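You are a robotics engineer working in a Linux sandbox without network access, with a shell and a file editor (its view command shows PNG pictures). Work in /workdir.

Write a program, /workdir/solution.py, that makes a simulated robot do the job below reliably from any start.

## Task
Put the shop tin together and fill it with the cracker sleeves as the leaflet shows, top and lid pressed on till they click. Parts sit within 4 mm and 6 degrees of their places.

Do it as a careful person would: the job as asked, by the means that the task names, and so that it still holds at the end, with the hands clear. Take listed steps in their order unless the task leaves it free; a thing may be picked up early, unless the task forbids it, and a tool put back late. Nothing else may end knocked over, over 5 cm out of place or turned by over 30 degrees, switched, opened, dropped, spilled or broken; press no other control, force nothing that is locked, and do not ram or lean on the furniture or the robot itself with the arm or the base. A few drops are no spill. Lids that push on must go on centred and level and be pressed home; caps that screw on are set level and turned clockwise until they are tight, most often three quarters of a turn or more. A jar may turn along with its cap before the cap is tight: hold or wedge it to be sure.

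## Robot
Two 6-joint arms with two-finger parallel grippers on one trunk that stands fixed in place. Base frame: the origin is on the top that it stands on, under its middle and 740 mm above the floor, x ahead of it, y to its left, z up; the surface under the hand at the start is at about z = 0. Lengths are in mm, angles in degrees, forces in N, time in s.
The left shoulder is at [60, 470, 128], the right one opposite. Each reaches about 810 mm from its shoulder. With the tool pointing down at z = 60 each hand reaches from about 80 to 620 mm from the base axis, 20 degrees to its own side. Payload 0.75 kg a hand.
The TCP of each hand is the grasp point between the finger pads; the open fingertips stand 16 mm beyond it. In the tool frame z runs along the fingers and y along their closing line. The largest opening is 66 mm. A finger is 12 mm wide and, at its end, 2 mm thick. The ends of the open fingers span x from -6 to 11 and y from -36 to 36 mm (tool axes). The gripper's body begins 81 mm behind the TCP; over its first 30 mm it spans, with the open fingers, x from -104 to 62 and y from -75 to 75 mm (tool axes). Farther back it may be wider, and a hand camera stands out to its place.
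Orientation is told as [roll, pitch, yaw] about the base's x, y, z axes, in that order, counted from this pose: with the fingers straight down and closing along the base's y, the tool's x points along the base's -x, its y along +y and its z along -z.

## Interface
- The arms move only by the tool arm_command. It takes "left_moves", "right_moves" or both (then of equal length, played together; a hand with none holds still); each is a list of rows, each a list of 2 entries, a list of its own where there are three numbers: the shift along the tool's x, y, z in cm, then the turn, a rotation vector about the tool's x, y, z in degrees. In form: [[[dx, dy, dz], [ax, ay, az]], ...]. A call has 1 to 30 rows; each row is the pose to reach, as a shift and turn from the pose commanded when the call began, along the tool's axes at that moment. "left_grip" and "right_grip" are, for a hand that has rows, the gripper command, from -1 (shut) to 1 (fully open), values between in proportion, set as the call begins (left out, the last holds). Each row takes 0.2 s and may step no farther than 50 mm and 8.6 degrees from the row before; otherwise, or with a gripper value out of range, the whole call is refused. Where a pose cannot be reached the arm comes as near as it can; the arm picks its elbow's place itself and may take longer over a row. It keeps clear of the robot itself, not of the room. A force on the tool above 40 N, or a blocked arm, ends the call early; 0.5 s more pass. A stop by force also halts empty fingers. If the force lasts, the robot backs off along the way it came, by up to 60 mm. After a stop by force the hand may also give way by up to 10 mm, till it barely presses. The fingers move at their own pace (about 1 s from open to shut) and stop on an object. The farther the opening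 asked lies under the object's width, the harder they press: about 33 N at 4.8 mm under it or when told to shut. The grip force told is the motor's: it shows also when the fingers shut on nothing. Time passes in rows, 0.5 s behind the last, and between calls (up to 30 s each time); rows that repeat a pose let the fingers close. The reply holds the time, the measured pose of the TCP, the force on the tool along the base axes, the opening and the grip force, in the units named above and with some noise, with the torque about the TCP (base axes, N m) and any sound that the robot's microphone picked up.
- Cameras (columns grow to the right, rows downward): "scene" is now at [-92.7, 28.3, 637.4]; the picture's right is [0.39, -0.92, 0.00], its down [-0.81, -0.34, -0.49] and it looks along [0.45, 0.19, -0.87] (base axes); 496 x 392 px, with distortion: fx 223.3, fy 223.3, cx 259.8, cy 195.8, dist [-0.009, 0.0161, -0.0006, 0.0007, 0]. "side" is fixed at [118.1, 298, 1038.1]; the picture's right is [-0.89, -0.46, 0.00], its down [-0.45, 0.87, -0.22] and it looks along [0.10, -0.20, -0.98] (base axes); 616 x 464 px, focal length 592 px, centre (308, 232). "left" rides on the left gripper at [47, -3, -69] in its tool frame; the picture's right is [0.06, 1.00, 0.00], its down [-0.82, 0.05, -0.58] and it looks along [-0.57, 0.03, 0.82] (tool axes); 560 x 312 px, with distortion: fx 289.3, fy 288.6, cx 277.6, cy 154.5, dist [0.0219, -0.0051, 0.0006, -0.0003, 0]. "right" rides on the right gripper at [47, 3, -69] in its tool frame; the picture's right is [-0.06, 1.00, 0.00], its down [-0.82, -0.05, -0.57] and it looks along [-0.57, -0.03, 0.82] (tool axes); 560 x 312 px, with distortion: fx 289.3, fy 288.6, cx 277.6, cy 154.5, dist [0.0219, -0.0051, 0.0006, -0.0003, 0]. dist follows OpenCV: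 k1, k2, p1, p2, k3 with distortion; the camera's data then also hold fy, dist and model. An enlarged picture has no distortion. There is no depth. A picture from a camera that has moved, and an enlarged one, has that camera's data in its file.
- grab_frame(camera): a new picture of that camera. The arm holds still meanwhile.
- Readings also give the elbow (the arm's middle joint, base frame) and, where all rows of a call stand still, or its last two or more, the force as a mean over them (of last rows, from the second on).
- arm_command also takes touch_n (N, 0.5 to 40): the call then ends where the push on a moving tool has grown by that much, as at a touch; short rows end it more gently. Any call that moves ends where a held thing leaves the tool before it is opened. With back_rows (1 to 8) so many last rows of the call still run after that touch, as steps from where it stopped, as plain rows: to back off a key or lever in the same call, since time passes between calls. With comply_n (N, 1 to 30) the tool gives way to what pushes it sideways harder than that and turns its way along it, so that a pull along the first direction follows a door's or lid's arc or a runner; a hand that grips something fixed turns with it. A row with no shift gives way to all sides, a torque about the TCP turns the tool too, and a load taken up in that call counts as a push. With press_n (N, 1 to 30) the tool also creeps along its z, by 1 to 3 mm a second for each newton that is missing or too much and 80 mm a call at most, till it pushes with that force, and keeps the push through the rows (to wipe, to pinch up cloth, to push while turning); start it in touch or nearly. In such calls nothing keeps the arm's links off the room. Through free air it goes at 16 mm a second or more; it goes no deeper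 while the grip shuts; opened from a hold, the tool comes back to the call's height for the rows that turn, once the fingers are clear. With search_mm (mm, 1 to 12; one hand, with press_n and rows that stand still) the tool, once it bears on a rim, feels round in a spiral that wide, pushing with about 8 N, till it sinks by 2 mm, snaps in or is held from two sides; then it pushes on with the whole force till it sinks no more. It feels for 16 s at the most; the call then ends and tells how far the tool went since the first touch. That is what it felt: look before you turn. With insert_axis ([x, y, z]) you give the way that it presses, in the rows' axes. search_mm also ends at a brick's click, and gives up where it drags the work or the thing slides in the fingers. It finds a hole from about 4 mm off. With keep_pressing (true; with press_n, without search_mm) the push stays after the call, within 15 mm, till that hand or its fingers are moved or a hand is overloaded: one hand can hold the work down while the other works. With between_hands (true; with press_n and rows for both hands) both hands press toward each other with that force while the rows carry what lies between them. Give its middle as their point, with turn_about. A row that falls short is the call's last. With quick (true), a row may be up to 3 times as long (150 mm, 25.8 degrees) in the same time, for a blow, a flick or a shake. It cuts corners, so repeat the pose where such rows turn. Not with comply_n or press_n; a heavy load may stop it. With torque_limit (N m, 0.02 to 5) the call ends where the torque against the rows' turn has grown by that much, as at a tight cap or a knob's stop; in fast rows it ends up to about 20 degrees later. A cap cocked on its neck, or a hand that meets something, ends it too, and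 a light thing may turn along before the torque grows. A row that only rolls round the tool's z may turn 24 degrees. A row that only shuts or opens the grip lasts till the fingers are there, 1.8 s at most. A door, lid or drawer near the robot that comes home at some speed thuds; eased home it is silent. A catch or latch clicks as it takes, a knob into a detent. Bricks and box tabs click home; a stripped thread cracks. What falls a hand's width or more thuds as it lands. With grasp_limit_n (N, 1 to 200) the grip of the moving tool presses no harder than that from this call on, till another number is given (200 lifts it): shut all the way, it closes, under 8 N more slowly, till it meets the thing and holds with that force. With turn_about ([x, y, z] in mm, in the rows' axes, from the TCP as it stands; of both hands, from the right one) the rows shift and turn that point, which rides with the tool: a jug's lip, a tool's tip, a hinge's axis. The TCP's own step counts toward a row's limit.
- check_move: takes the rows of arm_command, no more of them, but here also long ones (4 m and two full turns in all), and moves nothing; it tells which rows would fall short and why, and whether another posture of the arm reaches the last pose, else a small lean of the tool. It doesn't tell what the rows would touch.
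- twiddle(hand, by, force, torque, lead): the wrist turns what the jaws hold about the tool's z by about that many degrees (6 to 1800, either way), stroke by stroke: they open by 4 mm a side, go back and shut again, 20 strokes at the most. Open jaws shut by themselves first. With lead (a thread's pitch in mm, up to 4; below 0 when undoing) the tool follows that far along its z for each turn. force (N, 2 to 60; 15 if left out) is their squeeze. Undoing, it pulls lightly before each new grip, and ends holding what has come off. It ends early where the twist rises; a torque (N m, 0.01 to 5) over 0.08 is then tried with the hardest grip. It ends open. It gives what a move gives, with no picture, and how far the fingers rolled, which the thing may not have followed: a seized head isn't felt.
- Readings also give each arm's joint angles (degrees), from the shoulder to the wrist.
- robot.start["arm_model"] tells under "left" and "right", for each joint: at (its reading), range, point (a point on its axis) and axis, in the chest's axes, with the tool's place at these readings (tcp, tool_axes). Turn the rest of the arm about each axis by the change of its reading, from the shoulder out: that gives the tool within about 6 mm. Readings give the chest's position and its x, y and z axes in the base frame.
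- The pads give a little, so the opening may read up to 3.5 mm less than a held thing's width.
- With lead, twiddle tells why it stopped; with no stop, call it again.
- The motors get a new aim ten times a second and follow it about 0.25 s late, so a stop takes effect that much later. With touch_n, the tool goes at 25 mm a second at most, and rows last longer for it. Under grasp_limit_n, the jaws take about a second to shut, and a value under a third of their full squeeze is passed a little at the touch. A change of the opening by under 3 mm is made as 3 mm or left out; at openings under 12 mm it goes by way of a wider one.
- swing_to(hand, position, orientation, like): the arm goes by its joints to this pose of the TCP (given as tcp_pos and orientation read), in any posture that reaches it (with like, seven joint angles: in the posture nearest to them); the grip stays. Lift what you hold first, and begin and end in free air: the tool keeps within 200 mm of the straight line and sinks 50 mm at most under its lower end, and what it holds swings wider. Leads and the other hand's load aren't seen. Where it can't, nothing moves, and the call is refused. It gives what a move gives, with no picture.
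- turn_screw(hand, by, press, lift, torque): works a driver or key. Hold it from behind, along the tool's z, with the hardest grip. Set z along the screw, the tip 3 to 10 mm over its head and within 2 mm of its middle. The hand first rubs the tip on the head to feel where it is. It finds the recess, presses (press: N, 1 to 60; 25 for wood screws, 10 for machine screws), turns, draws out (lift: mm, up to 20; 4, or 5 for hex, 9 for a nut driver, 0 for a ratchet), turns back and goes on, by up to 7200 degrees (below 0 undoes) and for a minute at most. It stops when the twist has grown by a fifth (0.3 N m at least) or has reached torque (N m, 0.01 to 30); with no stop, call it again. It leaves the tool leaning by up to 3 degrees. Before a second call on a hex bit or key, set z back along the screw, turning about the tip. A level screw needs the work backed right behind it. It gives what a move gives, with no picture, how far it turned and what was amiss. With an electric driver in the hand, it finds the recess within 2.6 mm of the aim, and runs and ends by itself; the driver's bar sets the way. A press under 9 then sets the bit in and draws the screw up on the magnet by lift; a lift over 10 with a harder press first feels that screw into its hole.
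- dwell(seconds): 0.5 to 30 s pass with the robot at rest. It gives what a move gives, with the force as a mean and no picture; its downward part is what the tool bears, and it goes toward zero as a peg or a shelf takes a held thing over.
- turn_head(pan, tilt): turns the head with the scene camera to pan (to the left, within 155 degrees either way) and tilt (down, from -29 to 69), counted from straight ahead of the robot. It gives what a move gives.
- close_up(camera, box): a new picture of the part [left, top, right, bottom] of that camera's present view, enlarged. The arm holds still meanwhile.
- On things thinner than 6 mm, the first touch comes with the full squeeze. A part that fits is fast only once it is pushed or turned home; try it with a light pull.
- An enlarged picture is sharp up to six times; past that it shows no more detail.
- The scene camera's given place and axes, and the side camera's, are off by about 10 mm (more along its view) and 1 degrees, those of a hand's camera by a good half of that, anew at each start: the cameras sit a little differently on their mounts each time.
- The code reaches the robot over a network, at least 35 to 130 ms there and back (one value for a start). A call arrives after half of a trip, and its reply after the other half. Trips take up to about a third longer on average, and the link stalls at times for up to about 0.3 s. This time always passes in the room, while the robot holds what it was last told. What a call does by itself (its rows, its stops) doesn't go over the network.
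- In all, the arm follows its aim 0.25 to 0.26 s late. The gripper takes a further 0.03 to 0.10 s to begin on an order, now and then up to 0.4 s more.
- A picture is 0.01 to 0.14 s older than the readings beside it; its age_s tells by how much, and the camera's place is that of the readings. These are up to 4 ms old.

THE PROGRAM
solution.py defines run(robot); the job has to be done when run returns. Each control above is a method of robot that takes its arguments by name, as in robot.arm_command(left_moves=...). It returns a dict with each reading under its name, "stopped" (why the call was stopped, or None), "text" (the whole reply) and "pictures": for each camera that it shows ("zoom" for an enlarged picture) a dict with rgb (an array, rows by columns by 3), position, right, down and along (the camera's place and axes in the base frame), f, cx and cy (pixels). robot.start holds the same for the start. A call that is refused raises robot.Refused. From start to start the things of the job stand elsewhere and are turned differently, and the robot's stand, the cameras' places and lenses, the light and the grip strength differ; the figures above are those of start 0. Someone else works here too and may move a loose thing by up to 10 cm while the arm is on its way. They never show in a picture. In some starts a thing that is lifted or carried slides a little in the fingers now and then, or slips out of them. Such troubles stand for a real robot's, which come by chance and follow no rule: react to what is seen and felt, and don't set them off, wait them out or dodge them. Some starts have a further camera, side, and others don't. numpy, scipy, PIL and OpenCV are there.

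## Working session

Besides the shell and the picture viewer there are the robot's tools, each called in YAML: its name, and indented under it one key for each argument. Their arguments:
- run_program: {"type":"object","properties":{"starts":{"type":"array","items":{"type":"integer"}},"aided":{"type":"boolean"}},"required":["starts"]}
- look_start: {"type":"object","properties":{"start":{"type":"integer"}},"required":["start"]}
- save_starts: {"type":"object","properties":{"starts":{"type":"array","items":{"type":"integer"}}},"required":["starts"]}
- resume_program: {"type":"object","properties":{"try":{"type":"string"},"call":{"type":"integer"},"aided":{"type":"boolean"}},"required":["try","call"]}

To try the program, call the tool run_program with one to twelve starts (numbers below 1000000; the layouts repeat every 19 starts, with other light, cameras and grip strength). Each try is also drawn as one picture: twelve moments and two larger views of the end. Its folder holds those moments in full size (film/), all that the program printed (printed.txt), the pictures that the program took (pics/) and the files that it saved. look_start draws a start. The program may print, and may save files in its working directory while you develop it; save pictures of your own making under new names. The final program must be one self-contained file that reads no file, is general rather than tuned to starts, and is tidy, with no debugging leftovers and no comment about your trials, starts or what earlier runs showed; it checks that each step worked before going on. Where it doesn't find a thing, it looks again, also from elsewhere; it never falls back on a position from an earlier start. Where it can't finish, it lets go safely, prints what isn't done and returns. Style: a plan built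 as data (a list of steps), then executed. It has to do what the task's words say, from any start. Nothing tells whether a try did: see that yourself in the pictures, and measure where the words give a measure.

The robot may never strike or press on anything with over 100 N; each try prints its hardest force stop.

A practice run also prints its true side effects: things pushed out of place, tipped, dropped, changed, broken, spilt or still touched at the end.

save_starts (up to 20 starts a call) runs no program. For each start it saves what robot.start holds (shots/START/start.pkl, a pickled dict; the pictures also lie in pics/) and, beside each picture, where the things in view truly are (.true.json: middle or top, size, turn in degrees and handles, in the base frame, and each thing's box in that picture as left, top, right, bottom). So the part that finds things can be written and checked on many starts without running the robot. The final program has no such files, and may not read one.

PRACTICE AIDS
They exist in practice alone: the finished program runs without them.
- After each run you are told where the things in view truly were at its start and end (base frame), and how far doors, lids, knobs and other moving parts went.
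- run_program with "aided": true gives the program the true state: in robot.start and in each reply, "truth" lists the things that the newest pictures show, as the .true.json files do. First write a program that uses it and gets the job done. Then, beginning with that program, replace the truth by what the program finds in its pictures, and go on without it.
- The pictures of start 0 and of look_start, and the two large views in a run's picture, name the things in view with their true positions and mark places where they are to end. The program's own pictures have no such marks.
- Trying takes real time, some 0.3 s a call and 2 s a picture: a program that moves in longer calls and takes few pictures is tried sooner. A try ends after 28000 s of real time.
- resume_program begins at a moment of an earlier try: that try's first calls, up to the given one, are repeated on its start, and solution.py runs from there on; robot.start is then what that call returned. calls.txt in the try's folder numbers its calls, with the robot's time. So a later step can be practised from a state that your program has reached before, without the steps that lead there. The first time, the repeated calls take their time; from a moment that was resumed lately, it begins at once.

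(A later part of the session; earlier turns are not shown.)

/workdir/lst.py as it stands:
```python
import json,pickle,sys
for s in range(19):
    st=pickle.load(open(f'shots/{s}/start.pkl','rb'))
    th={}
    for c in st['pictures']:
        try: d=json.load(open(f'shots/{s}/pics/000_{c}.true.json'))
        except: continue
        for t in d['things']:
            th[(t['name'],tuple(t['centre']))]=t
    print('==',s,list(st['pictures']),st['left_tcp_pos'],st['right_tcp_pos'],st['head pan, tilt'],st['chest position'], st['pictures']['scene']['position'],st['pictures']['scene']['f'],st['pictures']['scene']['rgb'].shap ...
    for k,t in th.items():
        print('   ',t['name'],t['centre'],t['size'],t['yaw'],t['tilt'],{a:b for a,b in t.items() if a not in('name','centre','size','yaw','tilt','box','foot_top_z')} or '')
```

```bash
cd /workdir; ls; wc -l src/*
```

```text
cal.pkl
dev.py
ex.py
g1.pkl
g1.py
g2.pkl
g2.py
g3.py
g4.py
geo.py
logwrap.py
lst.py
mont.py
off.py
pics
runs
shots
solution.py
src
start0
t1.py
t2.py
t3.py
t4.py
t5.py
t6.py
t7.py
v
xlib.py
    7 src/00_head.py
   88 src/10_geom.py
   65 src/15_arm.py
  263 src/20_fit.py
   27 src/30_models.py
  450 total
```

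```bash
cd /workdir; cat src/00_head.py src/10_geom.py src/15_arm.py
```

```text
import collections
import itertools

import cv2
import numpy as np
from scipy.spatial.transform import Rotation

# ---------------------------------------------------------------- geometry

UP = np.array([0.0, 0.0, 1.0])
TOOL_DOWN = np.diag([-1.0, 1.0, -1.0])


def unit(v):
    v = np.asarray(v, float)
    return v / np.maximum(np.linalg.norm(v, axis=-1, keepdims=True), 1e-9)


def rot(vector):
    """Rotation matrix of a rotation vector in degrees."""
    return Rotation.from_rotvec(np.radians(vector)).as_matrix()


def rotvec(matrix):
    return np.degrees(Rotation.from_matrix(matrix).as_rotvec())


def frame(position=(0, 0, 0), axes=None):
    pose = np.eye(4)
    pose[:3, 3] = position
    if axes is not None:
        pose[:3, :3] = axes
    return pose


def placed(x=0.0, y=0.0, z=0.0, yaw=0.0):
    return frame((x, y, z), rot([0, 0, yaw]))


def inv(pose):
    return frame(-pose[:3, :3].T @ pose[:3, 3], pose[:3, :3].T)


def apply(pose, points):
    return np.asarray(points, float) @ pose[:3, :3].T + pose[:3, 3]


def wrap(angle, period=360.0):
    return (angle + period / 2) % period - period / 2


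def heading(v):
    return float(np.degrees(np.arctan2(v[1], v[0])))


def yaw_of(pose):
    return heading(pose[:3, 0])


def tilt_of(pose):
    return float(np.degrees(np.arccos(np.clip(abs(pose[2, 2]), 0, 1))))


def moved(pose, twist, pivot):
    """The pose shifted by twist[:3] and turned by twist[3:] (degrees) about the pivot."""
    turn = rot(twist[3:])
    return frame(pivot + twist[:3] - turn @ pivot, turn) @ pose


def twist_between(start, end, pivot):
    step = end @ inv(start)
    return np.r_[apply(step, pivot) - pivot, rotvec(step[:3, :3])]


def tool_pose(position, orientation):
    return frame(position, Rotation.from_euler("xyz", orientation, degrees=True).as_matrix() @ TOOL_DOWN)


def orientation_of(pose):
    return Rotation.from_matrix(pose[:3, :3] @ TOOL_DOWN).as_euler("xyz", degrees=True)


def camera_pose(picture):
    u, _, vt = np.linalg.svd(np.array([picture["right"], picture["down"], picture["along"]], float).T)
    return frame(picture["position"], u @ vt)


def freedom(shift, turn, axes=None):
    """Columns are twists of one standard deviation, along and about the given axes."""
    axes = np.eye(3) if axes is None else axes
    spread = np.zeros((6, 6))
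    spread[:3, :3] = axes * np.broadcast_to(shift, 3)
    spread[3:, 3:] = axes * np.broadcast_to(turn, 3)
    return spread[:, np.abs(spread).sum(0) > 0]

# ---------------------------------------------------------------- kinematics

JOINTS = [0, 1, 3, 4, 5, 6]


class Chain:
    """Forward and inverse kinematics of one arm, built from the robot's own arm model."""

    def __init__(self, model, chest):
        self.zero = np.array(model["at"])[JOINTS]
        self.low, self.high = np.array(model["range"])[JOINTS].T
        self.points = apply(chest, np.array(model["point"])[JOINTS])
        self.axes = unit(np.array(model["axis"])[JOINTS] @ chest[:3, :3].T)
        u, _, vt = np.linalg.svd(np.array(model["tool_axes"]).T)
        self.tool = chest @ frame(model["tcp"], u @ vt)

    def forward(self, angles):
        """The tool's pose, and a point on and the direction of each joint's axis."""
        pose, points, axes = np.eye(4), [], []
        for point, axis, turn in zip(self.points, self.axes, np.asarray(angles) - self.zero):
            points.append(apply(pose, point))
            axes.append(pose[:3, :3] @ axis)
            pose = pose @ moved(np.eye(4), np.r_[0, 0, 0, axis * turn], point)
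        return pose @ self.tool, np.array(points), np.array(axes)

    def jacobian(self, angles):
        """The twist about the TCP for one degree of each joint."""
        tool, points, axes = self.forward(angles)
        return np.hstack([np.radians(np.cross(axes, tool[:3, 3] - points)), axes]).T

    def inverse(self, poses):
        """Elbow-up joint angles for a stack of tool poses, and each one's margin to the limits (degrees)."""
        poses = np.asarray(poses).reshape(-1, 4, 4)
        shoulder, elbow, wrist = self.points[[1, 2, 4]]
        upper, fore = np.linalg.norm(elbow - shoulder), np.linalg.norm(wrist - elbow)
        ahead = unit((wrist - shoulder) * [1, 1, 0])
        sense = np.sign(self.axes[1] @ np.cross(ahead, UP))
        steps = poses @ inv(self.tool)
        to = steps[:, :3, :3] @ wrist + steps[:, :3, 3] - shoulder
        span = np.linalg.norm(to, axis=1)
        bend = np.arccos(np.clip((span ** 2 - upper ** 2 - fore ** 2) / (2 * upper * fore), -1, 1))
        rise = np.arcsin(to[:, 2] / span) + np.arctan2(fore * np.sin(bend), upper + fore * np.cos(bend))
        rise0, slope0 = (np.arctan2(v[2], v @ ahead) for v in (elbow - shoulder, wrist - elbow))
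        turns = np.zeros((len(poses), 6))
        turns[:, 0] = signed_angle(ahead, to, self.axes[0])
        turns[:, 1] = sense * (rise - rise0)
        turns[:, 2] = sense * (rise - bend - slope0) - turns[:, 1]
        about = lambda joint: Rotation.from_rotvec(turns[:, joint, None] * self.axes[joint])
        rest = (about(0) * about(1) * about(2)).inv() * Rotation.from_matrix(steps[:, :3, :3])
        roll, pitch, spin = self.axes[3:]
        aimed = rest.apply(spin)
        turns[:, 3] = signed_angle(spin, aimed, roll)
        turns[:, 4] = signed_angle(spin, about(3).inv().apply(aimed), pitch)
        turns[:, 5] = signed_angle(pitch, ((about(3) * about(4)).inv() * rest).apply(pitch), spin)
        angles = wrap(self.zero + np.degrees(turns))
        margin = np.minimum(angles - self.low, self.high - angles).min(1)
        margin = np.minimum.reduce([margin, (upper + fore - span) / 2.5 - 2, angles[:, 4] - 15, 110 - abs(angles[:, 3])])
        return angles, margin


def signed_angle(start, end, axis):
    """The turn about the axis (radians) that takes the one direction toward the other."""
    along = (np.asarray(start) @ axis) * (np.asarray(end) @ axis)
    return np.arctan2(np.cross(start, end) @ axis, (start * end).sum(-1) - along)
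```

```bash
cd /workdir; cat src/20_fit.py src/30_models.py; cat dev.py off.py logwrap.py mont.py
```

```text
# ---------------------------------------------------------------- pictures and model fitting


def soft(x, low, high):
    return np.clip((x - low) / (high - low), 0, 1)


class Shot:
    """An undistorted picture with the pose of its camera."""

    def __init__(self, picture, pose, white):
        self.rgb = picture["rgb"].astype(np.float32) / np.float32(white)
        self.f, self.centre = picture["f"], np.array([picture["cx"], picture["cy"]])
        self.size = np.array(self.rgb.shape[1::-1])
        self.pose = pose
        self.blockers = []
        self.layers = {}

    def depth(self, points):
        return apply(inv(self.pose), points)[..., 2]

    def project(self, points):
        local = apply(inv(self.pose), points)
        return self.centre + self.f * local[..., :2] / np.maximum(local[..., 2:], 1.0)

    def ray(self, pixels):
        flat = (np.asarray(pixels, float) - self.centre) / self.f
        return np.concatenate([flat, np.ones_like(flat[..., :1])], -1) @ self.pose[:3, :3].T

    def on_plane(self, pixels, height):
        ray, eye = self.ray(pixels), self.pose[:3, 3]
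        return eye + ray * (height - eye[2]) / np.minimum(ray[..., 2:], -1e-3)

    def inside(self, pixels, margin=3):
        return ((pixels >= margin) & (pixels <= self.size - 1 - margin)).all(-1)

    def layer(self, name):
        if name not in self.layers:
            smooth = cv2.GaussianBlur(self.rgb, (0, 0), 0.9)
            if name in ("across", "down"):
                order = (1, 0) if name == "across" else (0, 1)
                self.layers[name] = cv2.Sobel(np.sqrt(smooth + 4), cv2.CV_32F, *order, scale=0.125)
            elif name == "smooth":
                self.layers[name] = smooth
            else:
                r, g, b = np.moveaxis(np.log(smooth + 8), -1, 0)
                self.layers[name] = COLOURS[name](r, g, b).astype(np.float32)
        return self.layers[name]

    def sample(self, name, pixels):
        flat = pixels.reshape(-1, pixels.shape[-2], 2).astype(np.float32)
        values = cv2.remap(self.layer(name), flat[..., 0], flat[..., 1], cv2.INTER_LINEAR,
                           borderMode=cv2.BORDER_REPLICATE)
        return values.reshape(pixels.shape[:-1] + values.shape[2:])


# How much a pixel looks like each material, from the logarithms of its balanced channels.
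COLOURS = {
    "blue": lambda r, g, b: soft(b - r, 0.25, 0.55) * soft(g - r, 0.0, 0.15),
    "red": lambda r, g, b: soft(r - g, 0.6, 0.9) * soft(r - b, 0.6, 0.9) * soft(g - b, -0.45, -0.25),
    "pink": lambda r, g, b: soft(r - g, 0.25, 0.5) * soft(b - g, 0.15, 0.35),
    "green": lambda r, g, b: soft(g - b, 0.3, 0.6) * soft(g - r, 0.03, 0.15),
    "brown": lambda r, g, b: soft(r - b, 0.2, 0.45) * soft(g - b, 0.08, 0.2) * soft(r - g, 0.02, 0.12),
    "black": lambda r, g, b: soft(-np.maximum(np.maximum(r, g), b), -4.35, -3.95) * soft(-abs(b - r), -0.5, -0.3),
}


class Box:
    def __init__(self, low, high, pose=None):
        self.low, self.high = np.array(low, float), np.array(high, float)
        self.pose = np.eye(4) if pose is None else pose

    def at(self, pose):
        return Box(self.low, self.high, pose @ self.pose)

    def corners(self):
        return apply(self.pose, list(itertools.product(*zip(self.low, self.high))))

    def cuts(self, eye, points, beyond=False):
        """Whether the line of sight to each point (or on past it) runs through the box."""
        back = inv(self.pose)
        origin = apply(back, eye)
        way = apply(back, points) - origin + 1e-9
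        a, b = (self.low - origin) / way, (self.high - origin) / way
        enter, leave = np.minimum(a, b).max(-1), np.maximum(a, b).min(-1)
        return (enter < leave) & (leave > 0) & (beyond | (enter < 1))


class Drum:
    """An upright cylinder about the z axis of its pose, with the methods of a box."""

    def __init__(self, radius, low, high, pose=None):
        self.radius, self.low, self.high = radius, low, high
        self.pose = np.eye(4) if pose is None else pose

    def at(self, pose):
        return Drum(self.radius, self.low, self.high, pose @ self.pose)

    def corners(self):
        return Box([-self.radius, -self.radius, self.low], [self.radius, self.radius, self.high], self.pose).corners()

    def cuts(self, eye, points, beyond=False):
        back = inv(self.pose)
        origin = apply(back, eye)
        way = apply(back, points) - origin + 1e-9
        square = (way[..., :2] ** 2).sum(-1)
        middle = -(way[..., :2] @ origin[:2]) / square
        gap = middle ** 2 - (origin[:2] @ origin[:2] - self.radius ** 2) / square
        half = np.sqrt(np.maximum(gap, 0))
        a, b = (self.low - origin[2]) / way[..., 2], (self.high - origin[2]) / way[..., 2]
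        enter = np.maximum(middle - half, np.minimum(a, b))
        leave = np.minimum(middle + half, np.maximum(a, b))
        return (enter < leave) & (leave > 0) & (beyond | (enter < 1))


def cut_by(solids, eye, points, beyond=False):
    hit = np.zeros(np.shape(points)[:-1], bool)
    for solid in solids:
        hit |= solid.cuts(eye, points, beyond)
    return hit


def line(start, end, step=3.0):
    """Points along a straight edge, each followed by its direction."""
    start, end = np.array(start, float), np.array(end, float)
    count = max(1, int(round(np.linalg.norm(end - start) / step)))
    share = (np.arange(count)[:, None] + 0.5) / count
    return np.hstack([start + share * (end - start), np.tile(unit(end - start), (count, 1))])


def circle(radius, height, step=2.5):
    angle = np.linspace(0, 2 * np.pi, int(2 * np.pi * radius / step), endpoint=False)
    c, s = np.cos(angle), np.sin(angle)
    return np.c_[radius * c, radius * s, height + 0 * c, -s, c, 0 * c]


def edges_at(pose, edges):
    return np.hstack([apply(pose, edges[:, :3]), edges[:, 3:] @ pose[:3, :3].T])


class Model:
    """The edges by which a thing is recognised, and the solids that hide them."""

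    def __init__(self, edges, solids, colour):
        self.edges, self.solids, self.colour = np.vstack(edges), solids, colour

    def at(self, pose):
        return [solid.at(pose) for solid in self.solids]

    def corners(self, pose):
        return np.vstack([solid.corners() for solid in self.at(pose)])

    def visible(self, eye):
        """The edge points seen from the eye, and on which side of each lies free air (0: neither)."""
        points, sight = self.edges[:, :3], unit(self.edges[:, :3] - eye)
        edges = self.edges[~cut_by(self.solids, eye, points - 0.6 * sight)]
        aside = unit(np.cross(edges[:, :3] - eye, edges[:, 3:]))
        solid = [cut_by(self.solids, eye, edges[:, :3] + sign * 0.7 * aside, True) for sign in (-1, 1)]
        return edges, solid[0].astype(int) - solid[1]

    def evidence(self, shot, pixels, normal, slope, air):
        """How well each place along the search lines looks like the edge that is sought."""
        strength = np.linalg.norm(slope, axis=-1)
        before, after = (shot.sample(self.colour, pixels + sign * 2.2 * normal) for sign in (-1, 1))
        air = air[:, None]
        agrees = np.where(air > 0, before * (1 - 0.7 * after),
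                          np.where(air < 0, after * (1 - 0.7 * before), 0.8 * np.minimum(before, after)))
        return strength, strength ** 2 / (strength ** 2 + 0.13 ** 2) * agrees


Matches = collections.namedtuple("Matches", "slopes offsets weights pixel points")
Fit = collections.namedtuple("Fit", "pose score count information")


def find_edges(shot, model, pose, pivot, reach):
    """Searches across each visible edge of the model, up to reach mm, for candidates in the picture."""
    eye = shot.pose[:3, 3]
    edges, air = model.visible(apply(inv(pose), eye))
    edges = edges_at(pose, edges)
    points = edges[:, :3]
    pixels = shot.project(points)
    pixel = shot.depth(points) / shot.f
    along = (shot.project(points + 0.1 * edges[:, 3:]) - pixels) * pixel[:, None] / 0.1
    keep = (shot.inside(pixels) & (pixel * shot.f > 30) & (np.linalg.norm(along, axis=1) > 0.25)
            & ~cut_by(shot.blockers, eye, points))
    if not keep.any():
        return None
    points, pixels, pixel, along, air = points[keep], pixels[keep], pixel[keep], unit(along[keep]), air[keep]
    normal = np.c_[-along[:, 1], along[:, 0]]
    steps = int(np.clip(reach / np.median(pixel) / 0.7, 5, 90))
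    offsets = np.linspace(-reach, reach, 2 * steps + 1)
    search = pixels[:, None] + (offsets / pixel[:, None])[..., None] * normal[:, None]
    beside = search + np.linspace(-4, 4, 5)[:, None, None, None] * along[:, None]
    slope = (shot.sample("across", beside).mean(0) * normal[:, None, :1]
             + shot.sample("down", beside).mean(0) * normal[:, None, 1:])
    strength, weight = model.evidence(shot, search, normal[:, None], slope, air)
    left, mid, right = strength[:, :-2], strength[:, 1:-1], strength[:, 2:]
    weight = (weight * shot.inside(search, 2))[:, 1:-1] * ((mid > left) & (mid >= right))
    exact = offsets[1:-1] + reach / steps * 0.5 * (left - right) / np.minimum(left - 2 * mid + right, -1e-6)
    best = np.argsort(-weight, axis=1)[:, :8]
    push = np.stack([((shot.project(points + 0.1 * axis) - pixels) * normal).sum(1) for axis in np.eye(3)], 1)
    push *= pixel[:, None] / 0.1
    slopes = np.hstack([push, np.radians(np.cross(points - pivot, push))])
    return Matches(slopes, np.take_along_axis(exact, best, 1), np.take_along_axis(weight, best, 1), pixel, points)


def agreement(matches, shifts, blur):
    """For each hypothesis and edge point, the weight and the offset of its best candidate."""
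    width = np.maximum(blur, 0.8 * matches.pixel)[:, None]
    value = matches.weights * np.exp(-0.5 * ((matches.offsets - shifts[..., None]) / width) ** 2)
    best = value.argmax(-1)
    return value.max(-1), matches.offsets[np.arange(len(width)), best]


def best_step(matches, spread, state, blur, scatter):
    """The change of state that lays the edges best on their candidates: random starts, then annealing."""
    slopes = matches.slopes @ spread
    count, size = slopes.shape
    doubt = count / 150
    trials = np.zeros((1, size))
    if scatter:
        trials = np.vstack([trials, np.random.default_rng(0).normal(size=(3000, size)) * scatter])
        grid = np.arange(-60, 61) * blur / 3
        table = agreement(matches, np.repeat(grid[:, None], count, 1), blur)[0]
        cells = np.clip(np.rint(trials @ slopes.T / (blur / 3)) + 60, 0, 120).astype(int)
        merit = table[cells, np.arange(count)].sum(1) - 0.5 * doubt * ((trials + state) ** 2).sum(1)
        trials = trials[np.r_[0, np.argsort(-merit)[:24]]]
    for width in np.repeat(blur * 0.55 ** np.arange(4), 3):
        weight, offset = agreement(matches, trials @ slopes.T, width)
        weight = weight / np.maximum(width, 0.8 * matches.pixel) ** 2
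        normal = np.einsum("tn,ni,nj->tij", weight, slopes, slopes, optimize=True) + doubt * np.eye(size)
        trials = np.linalg.solve(normal, ((weight * offset) @ slopes - doubt * state)[..., None])[..., 0]
    merit = agreement(matches, trials @ slopes.T, width)[0].sum(1) - 0.5 * doubt * ((trials + state) ** 2).sum(1)
    return trials[merit.argmax()]


def fit(shots, model, guess, spread, pivot=None):
    """The pose, near the guess and within the given freedom, in which the model matches the shots."""
    pivot = guess[:3, 3] if pivot is None else pivot
    arms = model.corners(guess) - pivot
    sway = spread[:3].T[:, None] + np.cross(np.radians(spread[3:].T[:, None]), arms)
    doubt = float(np.sqrt((sway ** 2).sum((0, 2)).mean() / 2))
    stages = [(2.5 * doubt + 2, max(doubt / 3.5, 0.8), 1.0), (doubt + 2, max(doubt / 7, 0.7), 0.3), (2.0, 0.5, 0),
              (1.5, 0.3, 0)]
    state, pose = np.zeros(spread.shape[1]), guess
    for reach, blur, scatter in stages:
        centre = pivot + (spread @ state)[:3]
        found = [m for m in (find_edges(shot, model, pose, centre, reach) for shot in shots) if m is not None]
        if not found:
            return Fit(guess, 0.0, 0, np.zeros((6, 6)))
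        matches = Matches(*(np.concatenate([pad(part, name) for part in parts])
                            for name, parts in zip(Matches._fields, zip(*found))))
        step = best_step(matches, spread, state, blur, scatter)
        state = state + step
        pose = moved(guess, spread @ state, pivot)
    weight = agreement(matches, matches.slopes @ spread @ step, 0.3)[0]
    information = (matches.slopes.T * weight / np.maximum(matches.pixel, 0.3) ** 2) @ matches.slopes / 10
    return Fit(pose, float(weight.mean()), len(weight), information)


def pad(part, name):
    return np.pad(part, ((0, 0), (0, 8 - part.shape[1]))) if name in ("offsets", "weights") else part

# ---------------------------------------------------------------- the parts (mm, origin under the middle)


def tin_model(windows=(0, 1, 3)):
    """Wall 0 faces the tin's -y, the others follow anticlockwise; wall 2 is the solid one."""
    edges, solids = [], [Box([-68, -68, 0], [68, 68, 4])]
    for wall in range(4):
        lines = [line([-65, -65, 115], [65, -65, 115]), line([-68, -68, 115], [68, -68, 115]),
                 line([-68, -68, 0], [68, -68, 0], 5), line([-68, -68, 0], [-68, -68, 100])]
        boxes = [Box([-69, -70.7, 104], [69, -68, 108])]
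        if wall in windows:
            for y in (-68, -65):
                ring = [[-44, y, 24], [44, y, 24], [44, y, 96], [-44, y, 96]]
                lines += [line(ring[k - 1], ring[k], 4) for k in range(4)]
            boxes += [Box([-68, -68, 0], [68, -65, 24]), Box([-68, -68, 96], [68, -65, 115]),
                      Box([-68, -68, 0], [-44, -65, 115]), Box([44, -68, 0], [68, -65, 115]),
                      Box([-56, -60.3, 0], [-45, -57.3, 113]), Box([45, -60.3, 0], [56, -57.3, 113])]
        else:
            boxes.append(Box([-68, -68, 0], [68, -65, 115]))
        turn = placed(yaw=90 * wall)
        edges.append(edges_at(turn, np.vstack(lines)))
        solids += [box.at(turn) for box in boxes]
    return Model(edges, solids, "blue")


TIN = tin_model()

import glob,time
from off import *
src=''.join(open(f).read()+'\n' for f in sorted(glob.glob('/workdir/src/[0-8]*.py')))
exec(compile(src,'src','exec'))
def overlay(shot,items,scale=1,gamma=.7):
    im=(255*np.clip(shot.rgb/220.,0,1)**gamma).astype(np.uint8)
    if scale!=1: im=cv2.resize(im,None,fx=scale,fy=scale,interpolation=cv2.INTER_CUBIC)
    im=np.ascontiguousarray(im)
    for it in items:
        model,pose=it[:2]; col=it[2] if len(it)>2 else (255,255,0)
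        e,air=model.visible(apply(inv(pose),shot.pose[:3,3]))
        P=apply(pose,e[:,:3]);k=~cut_by(shot.blockers,shot.pose[:3,3],P)
        for q in np.rint((shot.project(P[k])+.5)*scale-.5).astype(int):
            if 0<=q[0]<im.shape[1] and 0<=q[1]<im.shape[0]: im[q[1],q[0]]=col; im[q[1],q[0]-1]=col
    return im
def sheet(ims,cols,out='v/a.png',scale=1):
    h=max(i.shape[0] for i in ims);w=max(i.shape[1] for i in ims);rows=-(-len(ims)//cols)
    M=np.zeros((rows*h,cols*w,3),np.uint8)
    for k,i in enumerate(ims): M[k//cols*h:k//cols*h+i.shape[0],k%cols*w:k%cols*w+i.shape[1]]=i
    if scale!=1: M=cv2.resize(M,None,fx=scale,fy=scale,interpolation=cv2.INTER_AREA)
    Image.fromarray(M).save('/workdir/'+out)
import pickle
def read_log(run):
    L=pickle.load(open(run+'/log.pkl','rb'))
    files=[f for f in sorted(glob.glob(run+'/pics/*.png'),key=lambda f:int(f.split('/')[-1].split('_')[0])) if '/000_' not in f];k=0
    for l in L[1:]:
        for c in l[3].get('pictures',{}):
            l[3]['file']=files[k];k+=1
    return L
"""offline helpers"""
import json,glob,numpy as np,cv2
from PIL import Image
def load(f):
    f=f.replace('.png','')
    p=json.load(open(f+'.json'))
    for k in('position','right','down','along','dist'):
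        if k in p: p[k]=np.array(p[k],float)
    p['rgb']=np.array(Image.open(f+'.png').convert('RGB'))
    return p
def pic(run,n):
    return load(glob.glob(f'/workdir/runs/{run:03d}_*/pics/{n:03d}_*.png')[0])
def grid(im,scale=2,step=50,gamma=0.6):
    im=(255*(im/255.)**gamma).astype(np.uint8)
    im=cv2.resize(im,None,fx=scale,fy=scale,interpolation=cv2.INTER_CUBIC)
    for x in range(0,im.shape[1]//scale,step):
        for y in range(0,im.shape[0]//scale,step):
            cv2.drawMarker(im,(int((x+.5)*scale),int((y+.5)*scale)),(255,255,0),cv2.MARKER_CROSS,5,1)
            if y==0 or x==0: cv2.putText(im,str(x+y),(x*scale+3,y*scale+12),0,0.4,(255,255,0),1)
    return im

import pickle as _pickle, time as _time
class Logged:
    def __init__(s,robot):
        s.r=robot; s.start=robot.start; s.Refused=robot.Refused; s.log=[]; s.n=0
        s.log.append((0,'start',{},s.strip(robot.start),0))
    def strip(s,r):
        r=dict(r); r['pictures']={c:{k:v for k,v in p.items() if k!='rgb'} for c,p in r.get('pictures',{}).items()}; return r
    def save(s): _pickle.dump(s.log,open('log.pkl','wb'))
    def __getattr__(s,name):
        def call(**kw):
            s.n+=1; t=_time.time()
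            try: r=getattr(s.r,name)(**kw)
            except s.Refused as e:
                s.log.append((s.n,name,kw,{'refused':str(e)},0)); raise
            s.log.append((s.n,name,kw,s.strip(r),_time.time()-t)); return r
        return call
import sys
from PIL import Image
def mont(out,files,cols,scale=1.0):
    ims=[Image.open(f).convert('RGB') for f in files]
    w=int(max(i.width for i in ims)*scale);h=int(max(i.height for i in ims)*scale)
    rows=(len(ims)+cols-1)//cols
    M=Image.new('RGB',(w*cols,h*rows))
    for k,i in enumerate(ims):
        M.paste(i.resize((int(i.width*scale),int(i.height*scale)),Image.LANCZOS),((k%cols)*w,(k//cols)*h))
    M.save(out)
if __name__=='__main__':
    mont(sys.argv[1],sys.argv[4:],int(sys.argv[2]),float(sys.argv[3]))
```

```bash
cd /workdir; cat t4.py; cat ex.py; ls runs; ls shots/0 shots/0/pics; python lst.py | head -30; nproc; free -g
```

```text
from dev import *
D=pickle.load(open('cal.pkl','rb'))
np.set_printoptions(linewidth=200,suppress=True,precision=2)
for (run,h),ds in D.items():
    s=ds[0]['start'];ch=Chain(s['arm_model'][h],frame(s['chest position'],np.array(s['chest axes']).T))
    L=read_log(run);p=load([l[3]['file'] for l in L if l[1]=='close_up'][0])
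    ds=[d for d in ds if d['F'][1]>.3]
    def model(x,d,grav):
        T,P,AX=ch.forward(d['q']);c=T[:3,3]
        lever=lambda j,p: np.cross(p-P[j],-UP)@AX[j]/300
        dq=x[:6].copy()
        if grav: dq+=[0,x[15]*lever(1,P[2])+x[16]*lever(1,P[4]),x[17]*lever(2,P[4]),x[18]*lever(3,c),x[19]*lever(4,c),0]
        tool=ch.forward(d['q']+dq)[0]@inv(T)@d['tool']
        mount=inv(d['tool'])@d['cam']
        return tool@moved(mount,x[6:12],mount[:3,3])
    def errs(x,d,grav):
        G=d['G']@placed(x[12],x[13],0,x[14])
        pred=d['cam']@inv(model(x,d,grav))@G
        return twist_between(d['F'][0],pred,d['cam'][:3,3]+80*d['cam'][:3,2]),pred
    from scipy.optimize import least_squares
    for grav in(0,1):
        pr=np.array([3]*6+[6,6,8,.6,.6,.6]+[.4]*3+[1,1,1,3,3])
        for it in range(3):
            if it==0: w=np.ones(len(ds));x=np.zeros(20)
            Ws=[]
            for d in ds:
                C=np.linalg.inv(d['F'][3]+1e-3*np.eye(6))+np.diag([.2]*3+[.05]*3)**2
                Ws.append(np.linalg.cholesky(np.linalg.inv(C)).T)
            f=lambda x:np.r_[np.concatenate([wi*W@errs(x,d,grav)[0] for d,W,wi in zip(ds,Ws,w)]),x/pr]
            x=least_squares(f,x,max_nfev=8).x
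            chi=np.array([np.linalg.norm(W@errs(x,d,grav)[0]) for d,W in zip(ds,Ws)]);w=1/(1+(chi/(2*np.median(chi)))**4)
        e=np.array([twist_between(d['F'][0],errs(x,d,grav)[1],d['G'][:3,3]+[0,0,100]) for d in ds])
        print(run[5:],h,x[:6],x[6:12],x[15:] if grav else '','med|e|',np.median(abs(e),0),np.median(chi).round(1))
def rows_between(a,b,mm=35,deg=7):
    d=inv(a)@b; rv=rotvec(d[:3,:3]); n=int(max(np.linalg.norm(d[:3,3])/mm,np.linalg.norm(rv)/deg)+1)
    return [[list(d[:3,3]*k/n/10),list(rv*k/n)] for k in range(1,n+1)]
def run(robot):
    robot=Logged(robot)
    try: go(robot)
    finally: robot.save()
def go(robot):
    np.set_printoptions(linewidth=200,suppress=True,precision=2)
    s=robot.start; cmd={}; last={}
    for h in('left','right'): cmd[h]=tool_pose(s[h+'_tcp_pos'],s[h+'_orientation'])
    rd=lambda r,h: tool_pose(r[h+'_tcp_pos'],r[h+'_orientation'])
    def move(h,P,grip=None,hold=0,**k):
        rows=rows_between(cmd[h],P,**k); rows+=[rows[-1]]*hold
        kw={h+'_moves':rows}
        if grip is not None: kw[h+'_grip']=grip
        r=robot.arm_command(**kw); cmd[h]=P
        if r['stopped'] or 'reach' in r['text']: raise Exception(r['text'])
        last[h]=rd(r,h); return r
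    err=lambda P,h='left': twist_between(P,last[h],P[:3,3])
    move('right',tool_pose([230,-440,300],[0,0,0]))
    h='left'
    A=frame([300,60,290],rot([0,0,-90])@rot([0,-30,0])@TOOL_DOWN)
    move(h,A); print('settle',err(A))
    for k in range(5): last[h]=rd(robot.dwell(seconds=.5),h); print('  ',err(A))
    for d in([0,0,0],[2,0,0],[2,-1,0],[1,-1,0],[1,1,-10]):
        B=frame(d)@A; print('target',d)
        for k in range(4):
            e=-err(B); move(h,moved(cmd[h],e,cmd[h][:3,3]),hold=2); print('  ',err(B))
    print('down')
    for k in range(9):
        B=frame([0,0,-10])@B; move(h,frame([0,0,-10])@cmd[h],mm=5); print('  ',err(B))
    robot.turn_head(pan=15,tilt=50)
    p=robot.grab_frame(camera='scene')['pictures']['scene'];sh=Shot(p,camera_pose(p),[1,1,1])
    c=np.array([230,100,320.]);los=unit(c-p['position']);z=unit(np.cross(los,UP))
    for x,g in((np.cross(z,los),1),(np.cross(z,los),-1),(-los,-1),(-los,1)):
        P=frame(c,np.c_[x,np.cross(z,x),z])
        robot.swing_to(hand=h,position=list(c),orientation=list(orientation_of(P)));cmd[h]=P
        move(h,P,g,hold=8)
        q=sh.project([c-70*z])[0];robot.close_up(camera='scene',box=[int(v) for v in(*(q-[60,55]),*(q+[60,55]))])
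002_start0
003_start0
004_start0
005_start0
005_start1
005_start7
006_start0
shots/0:
pics
start.pkl

shots/0/pics:
000_left.json
000_left.png
000_left.true.json
000_right.json
000_right.png
000_right.true.json
000_scene.json
000_scene.png
000_scene.true.json
000_side.json
000_side.png
000_side.true.json
== 0 ['scene', 'right', 'left', 'side'] [306.0, 178.9, 246.1] [343.9, -84.8, 245.4] [22.8, 60.8] [0.1, 0.2, 128.0] [-92.7  28.3 637.4] 223.3 (392, 496, 3) 289.3 (312, 560, 3)
    blue shop tin [310.0, 41.0, 58.0] [142.0, 142.0, 115.0] -87.0 0 
    clear pane [215.0, 301.0, 74.0] [104.0, 3.0, 124.0] -102.0 2 
    clear pane [260.0, 292.0, 74.0] [104.0, 3.0, 124.0] -102.0 2 
    clear pane [304.0, 283.0, 74.0] [104.0, 3.0, 124.0] -102.0 2 
    white divider [345.0, 274.0, 62.0] [118.0, 3.0, 100.0] -102.0 0 
    brown divider [390.0, 265.0, 62.0] [118.0, 3.0, 100.0] -102.0 0 
    green cracker sleeve [143.0, 47.0, 63.0] [50.0, 50.0, 126.0] -95.0 0 
    green cracker sleeve [438.0, 9.0, 63.0] [50.0, 50.0, 126.0] 122.0 0 
    pink cracker sleeve [472.0, 139.0, 63.0] [50.0, 50.0, 126.0] -81.0 0 
    pink cracker sleeve [451.0, -89.0, 63.0] [50.0, 50.0, 126.0] -82.0 0 
    blue tin top [303.0, -140.0, 26.0] [144.0, 144.0, 51.0] 1.0 0 
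    red tin lid [355.0, 440.0, 20.0] [99.0, 99.0, 40.0] -2.0 0 
    slotted block [301.0, 283.0, 17.0] [100.0, 216.0, 34.0] -102.0 0 
    small green cracker [356.0, -285.0, 14.0] [55.0, 55.0, 12.0] -20.0 0 
    small green cracker [271.0, -285.0, 14.0] [55.0, 55.0, 12.0] -90.0 0 
    small green cracker [441.0, -285.0, 14.0] [55.0, 55.0, 12.0] 50.0 0 
== 1 ['scene', 'right', 'left', 'side'] [341.8, 94.0, 247.1] [306.3, -177.3, 248.1] [11.3, 61.6] [0.1, -0.1, 128.0] [-89.3  14.2 636.5] 205.7 (392, 496, 3) 289.3 (312, 560, 3)
    blue shop tin [361.0, 16.0, 58.0] [142.0, 142.0, 115.0] 4.0 0 
    clear pane [279.0, 173.0, 74.0] [104.0, 3.0, 124.0] -90.0 2 
    clear pane [324.0, 173.0, 74.0] [104.0, 3.0, 124.0] -90.0 2 
    clear pane [369.0, 173.0, 74.0] [104.0, 3.0, 124.0] -90.0 2 
    white divider [412.0, 173.0, 62.0] [118.0, 3.0, 100.0] -90.0 0 
    brown divider [457.0, 173.0, 62.0] [118.0, 3.0, 100.0] -90.0 0 
    green cracker sleeve [575.0, -204.0, 63.0] [50.0, 50.0, 126.0] 161.0 0 
    green cracker sleeve [440.0, -128.0, 63.0] [50.0, 50.0, 126.0] 128.0 0 
    pink cracker sleeve [199.0, 62.0, 63.0] [50.0, 50.0, 126.0] 67.0 0 
    pink cracker sleeve [384.0, -250.0, 63.0] [50.0, 50.0, 126.0] -3.0 0 
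    blue tin top [240.0, -182.0, 26.0] [144.0, 144.0, 51.0] -160.0 0 
    red tin lid [278.0, 345.0, 20.0] [99.0, 99.0, 40.0] 45.0 0 
2
               total        used        free      shared  buff/cache   available
Mem:               3           0           3           0           0           3
Swap:              0           0           0Traceback (most recent call last):
  File "/workdir/lst.py", line 12, in <module>
    print('   ',t['name'],t['centre'],t['size'],t['yaw'],t['tilt'],{a:b for a,b in t.items() if a not in('name','centre','size','yaw','tilt','box','foot_top_z')} or '')
    ~~~~~^^^^^^^^^^^^^^^^^^^^^^^^^^^^^^^^^^^^^^^^^^^^^^^^^^^^^^^^^^^^^^^^^^^^^^^^^^^^^^^^^^^^^^^^^^^^^^^^^^^^^^^^^^^^^^^^^^^^^^^^^^^^^^^^^^^^^^^^^^^^^^^^^^^^^^^^^^^^^^^
BrokenPipeError: [Errno 32] Broken pipe
```

View /workdir/start0/pics/000_scene.png

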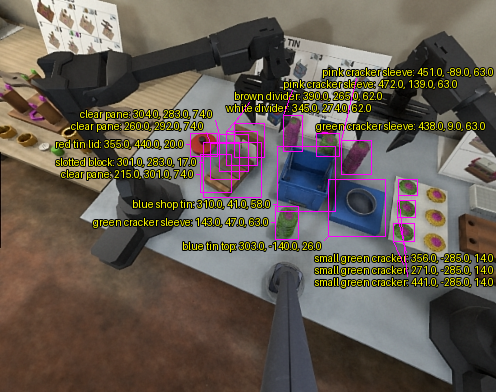

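```bash
cd /workdir; python mont.py v/a.png 4 0.8 $(for i in 1 2 3 4 5 6 8 9 10 11 12 13; do echo shots/$i/pics/000_scene.png; done); cat runs/006_start0/pics/*zoom*.json | head -c 700; cat t3.py | head -40
```

```text
{"position": [-76.4, 22.5, 652.4], "right": [0.2603, -0.9655, 0.0], "down": [-0.7407, -0.1997, -0.6415], "along": [0.6194, 0.167, -0.7671], "f": 786.0, "cx": 360.2, "cy": 246.0, "age_s": 0.055}{"position": [-76.4, 22.5, 652.4], "right": [0.2603, -0.9655, 0.0], "down": [-0.7407, -0.1997, -0.6415], "along": [0.6194, 0.167, -0.7671], "f": 786.0, "cx": 360.2, "cy": 246.0, "age_s": 0.056}{"position": [-76.4, 22.5, 652.4], "right": [0.2603, -0.9655, 0.0], "down": [-0.7407, -0.1997, -0.6415], "along": [0.6194, 0.167, -0.7671], "f": 786.0, "cx": 360.2, "cy": 246.0, "age_s": 0.024}{"position": [-76.4, 22.5, 652.4], "right": [0.2603, -0.9655, 0.0], "down": [-0.7407, -0.1997, -0.6415], "along": [0.6194from dev import *
import pickle,sys
D={}
for run in sorted(glob.glob('runs/005_*')):
    L=read_log(run);s=L[0][3]
    tin=[t for t in s['truth'] if t['name']=='blue shop tin'][0];G=placed(*tin['centre'][:2],0,tin['yaw'])
    last=None;ims=[]
    for n,name,kw,r,dt in L:
        if name=='arm_command': last=r
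        if name=='close_up' and kw['camera']!='scene' and kw['box']!=[0,0,560,312]:
            h=kw['camera'];p=load(r['file']);sh=Shot(p,camera_pose(p),[1,1,1])
            if run.endswith('1') and h=='right': continue
            F=fit([sh],TIN,G,freedom(7,2.7),pivot=sh.pose[:3,3]+80*sh.pose[:3,2])
            D.setdefault((run,h),[]).append(dict(n=n,q=np.array(last[h+'_joint angles'])[JOINTS],tool=tool_pose(last[h+'_tcp_pos'],last[h+'_orientation']),cam=sh.pose,F=tuple(F),G=G,start=s))
            ims.append(overlay(sh,[(TIN,F.pose)]))
    for h in('left','right'):
        if (run,h) in D: print(run,h,[round(d['F'][1],2) for d in D[run,h]])
    sheet(ims,7,'v/'+run[5:]+'.png',.42)
pickle.dump(D,open('cal.pkl','wb'))
```

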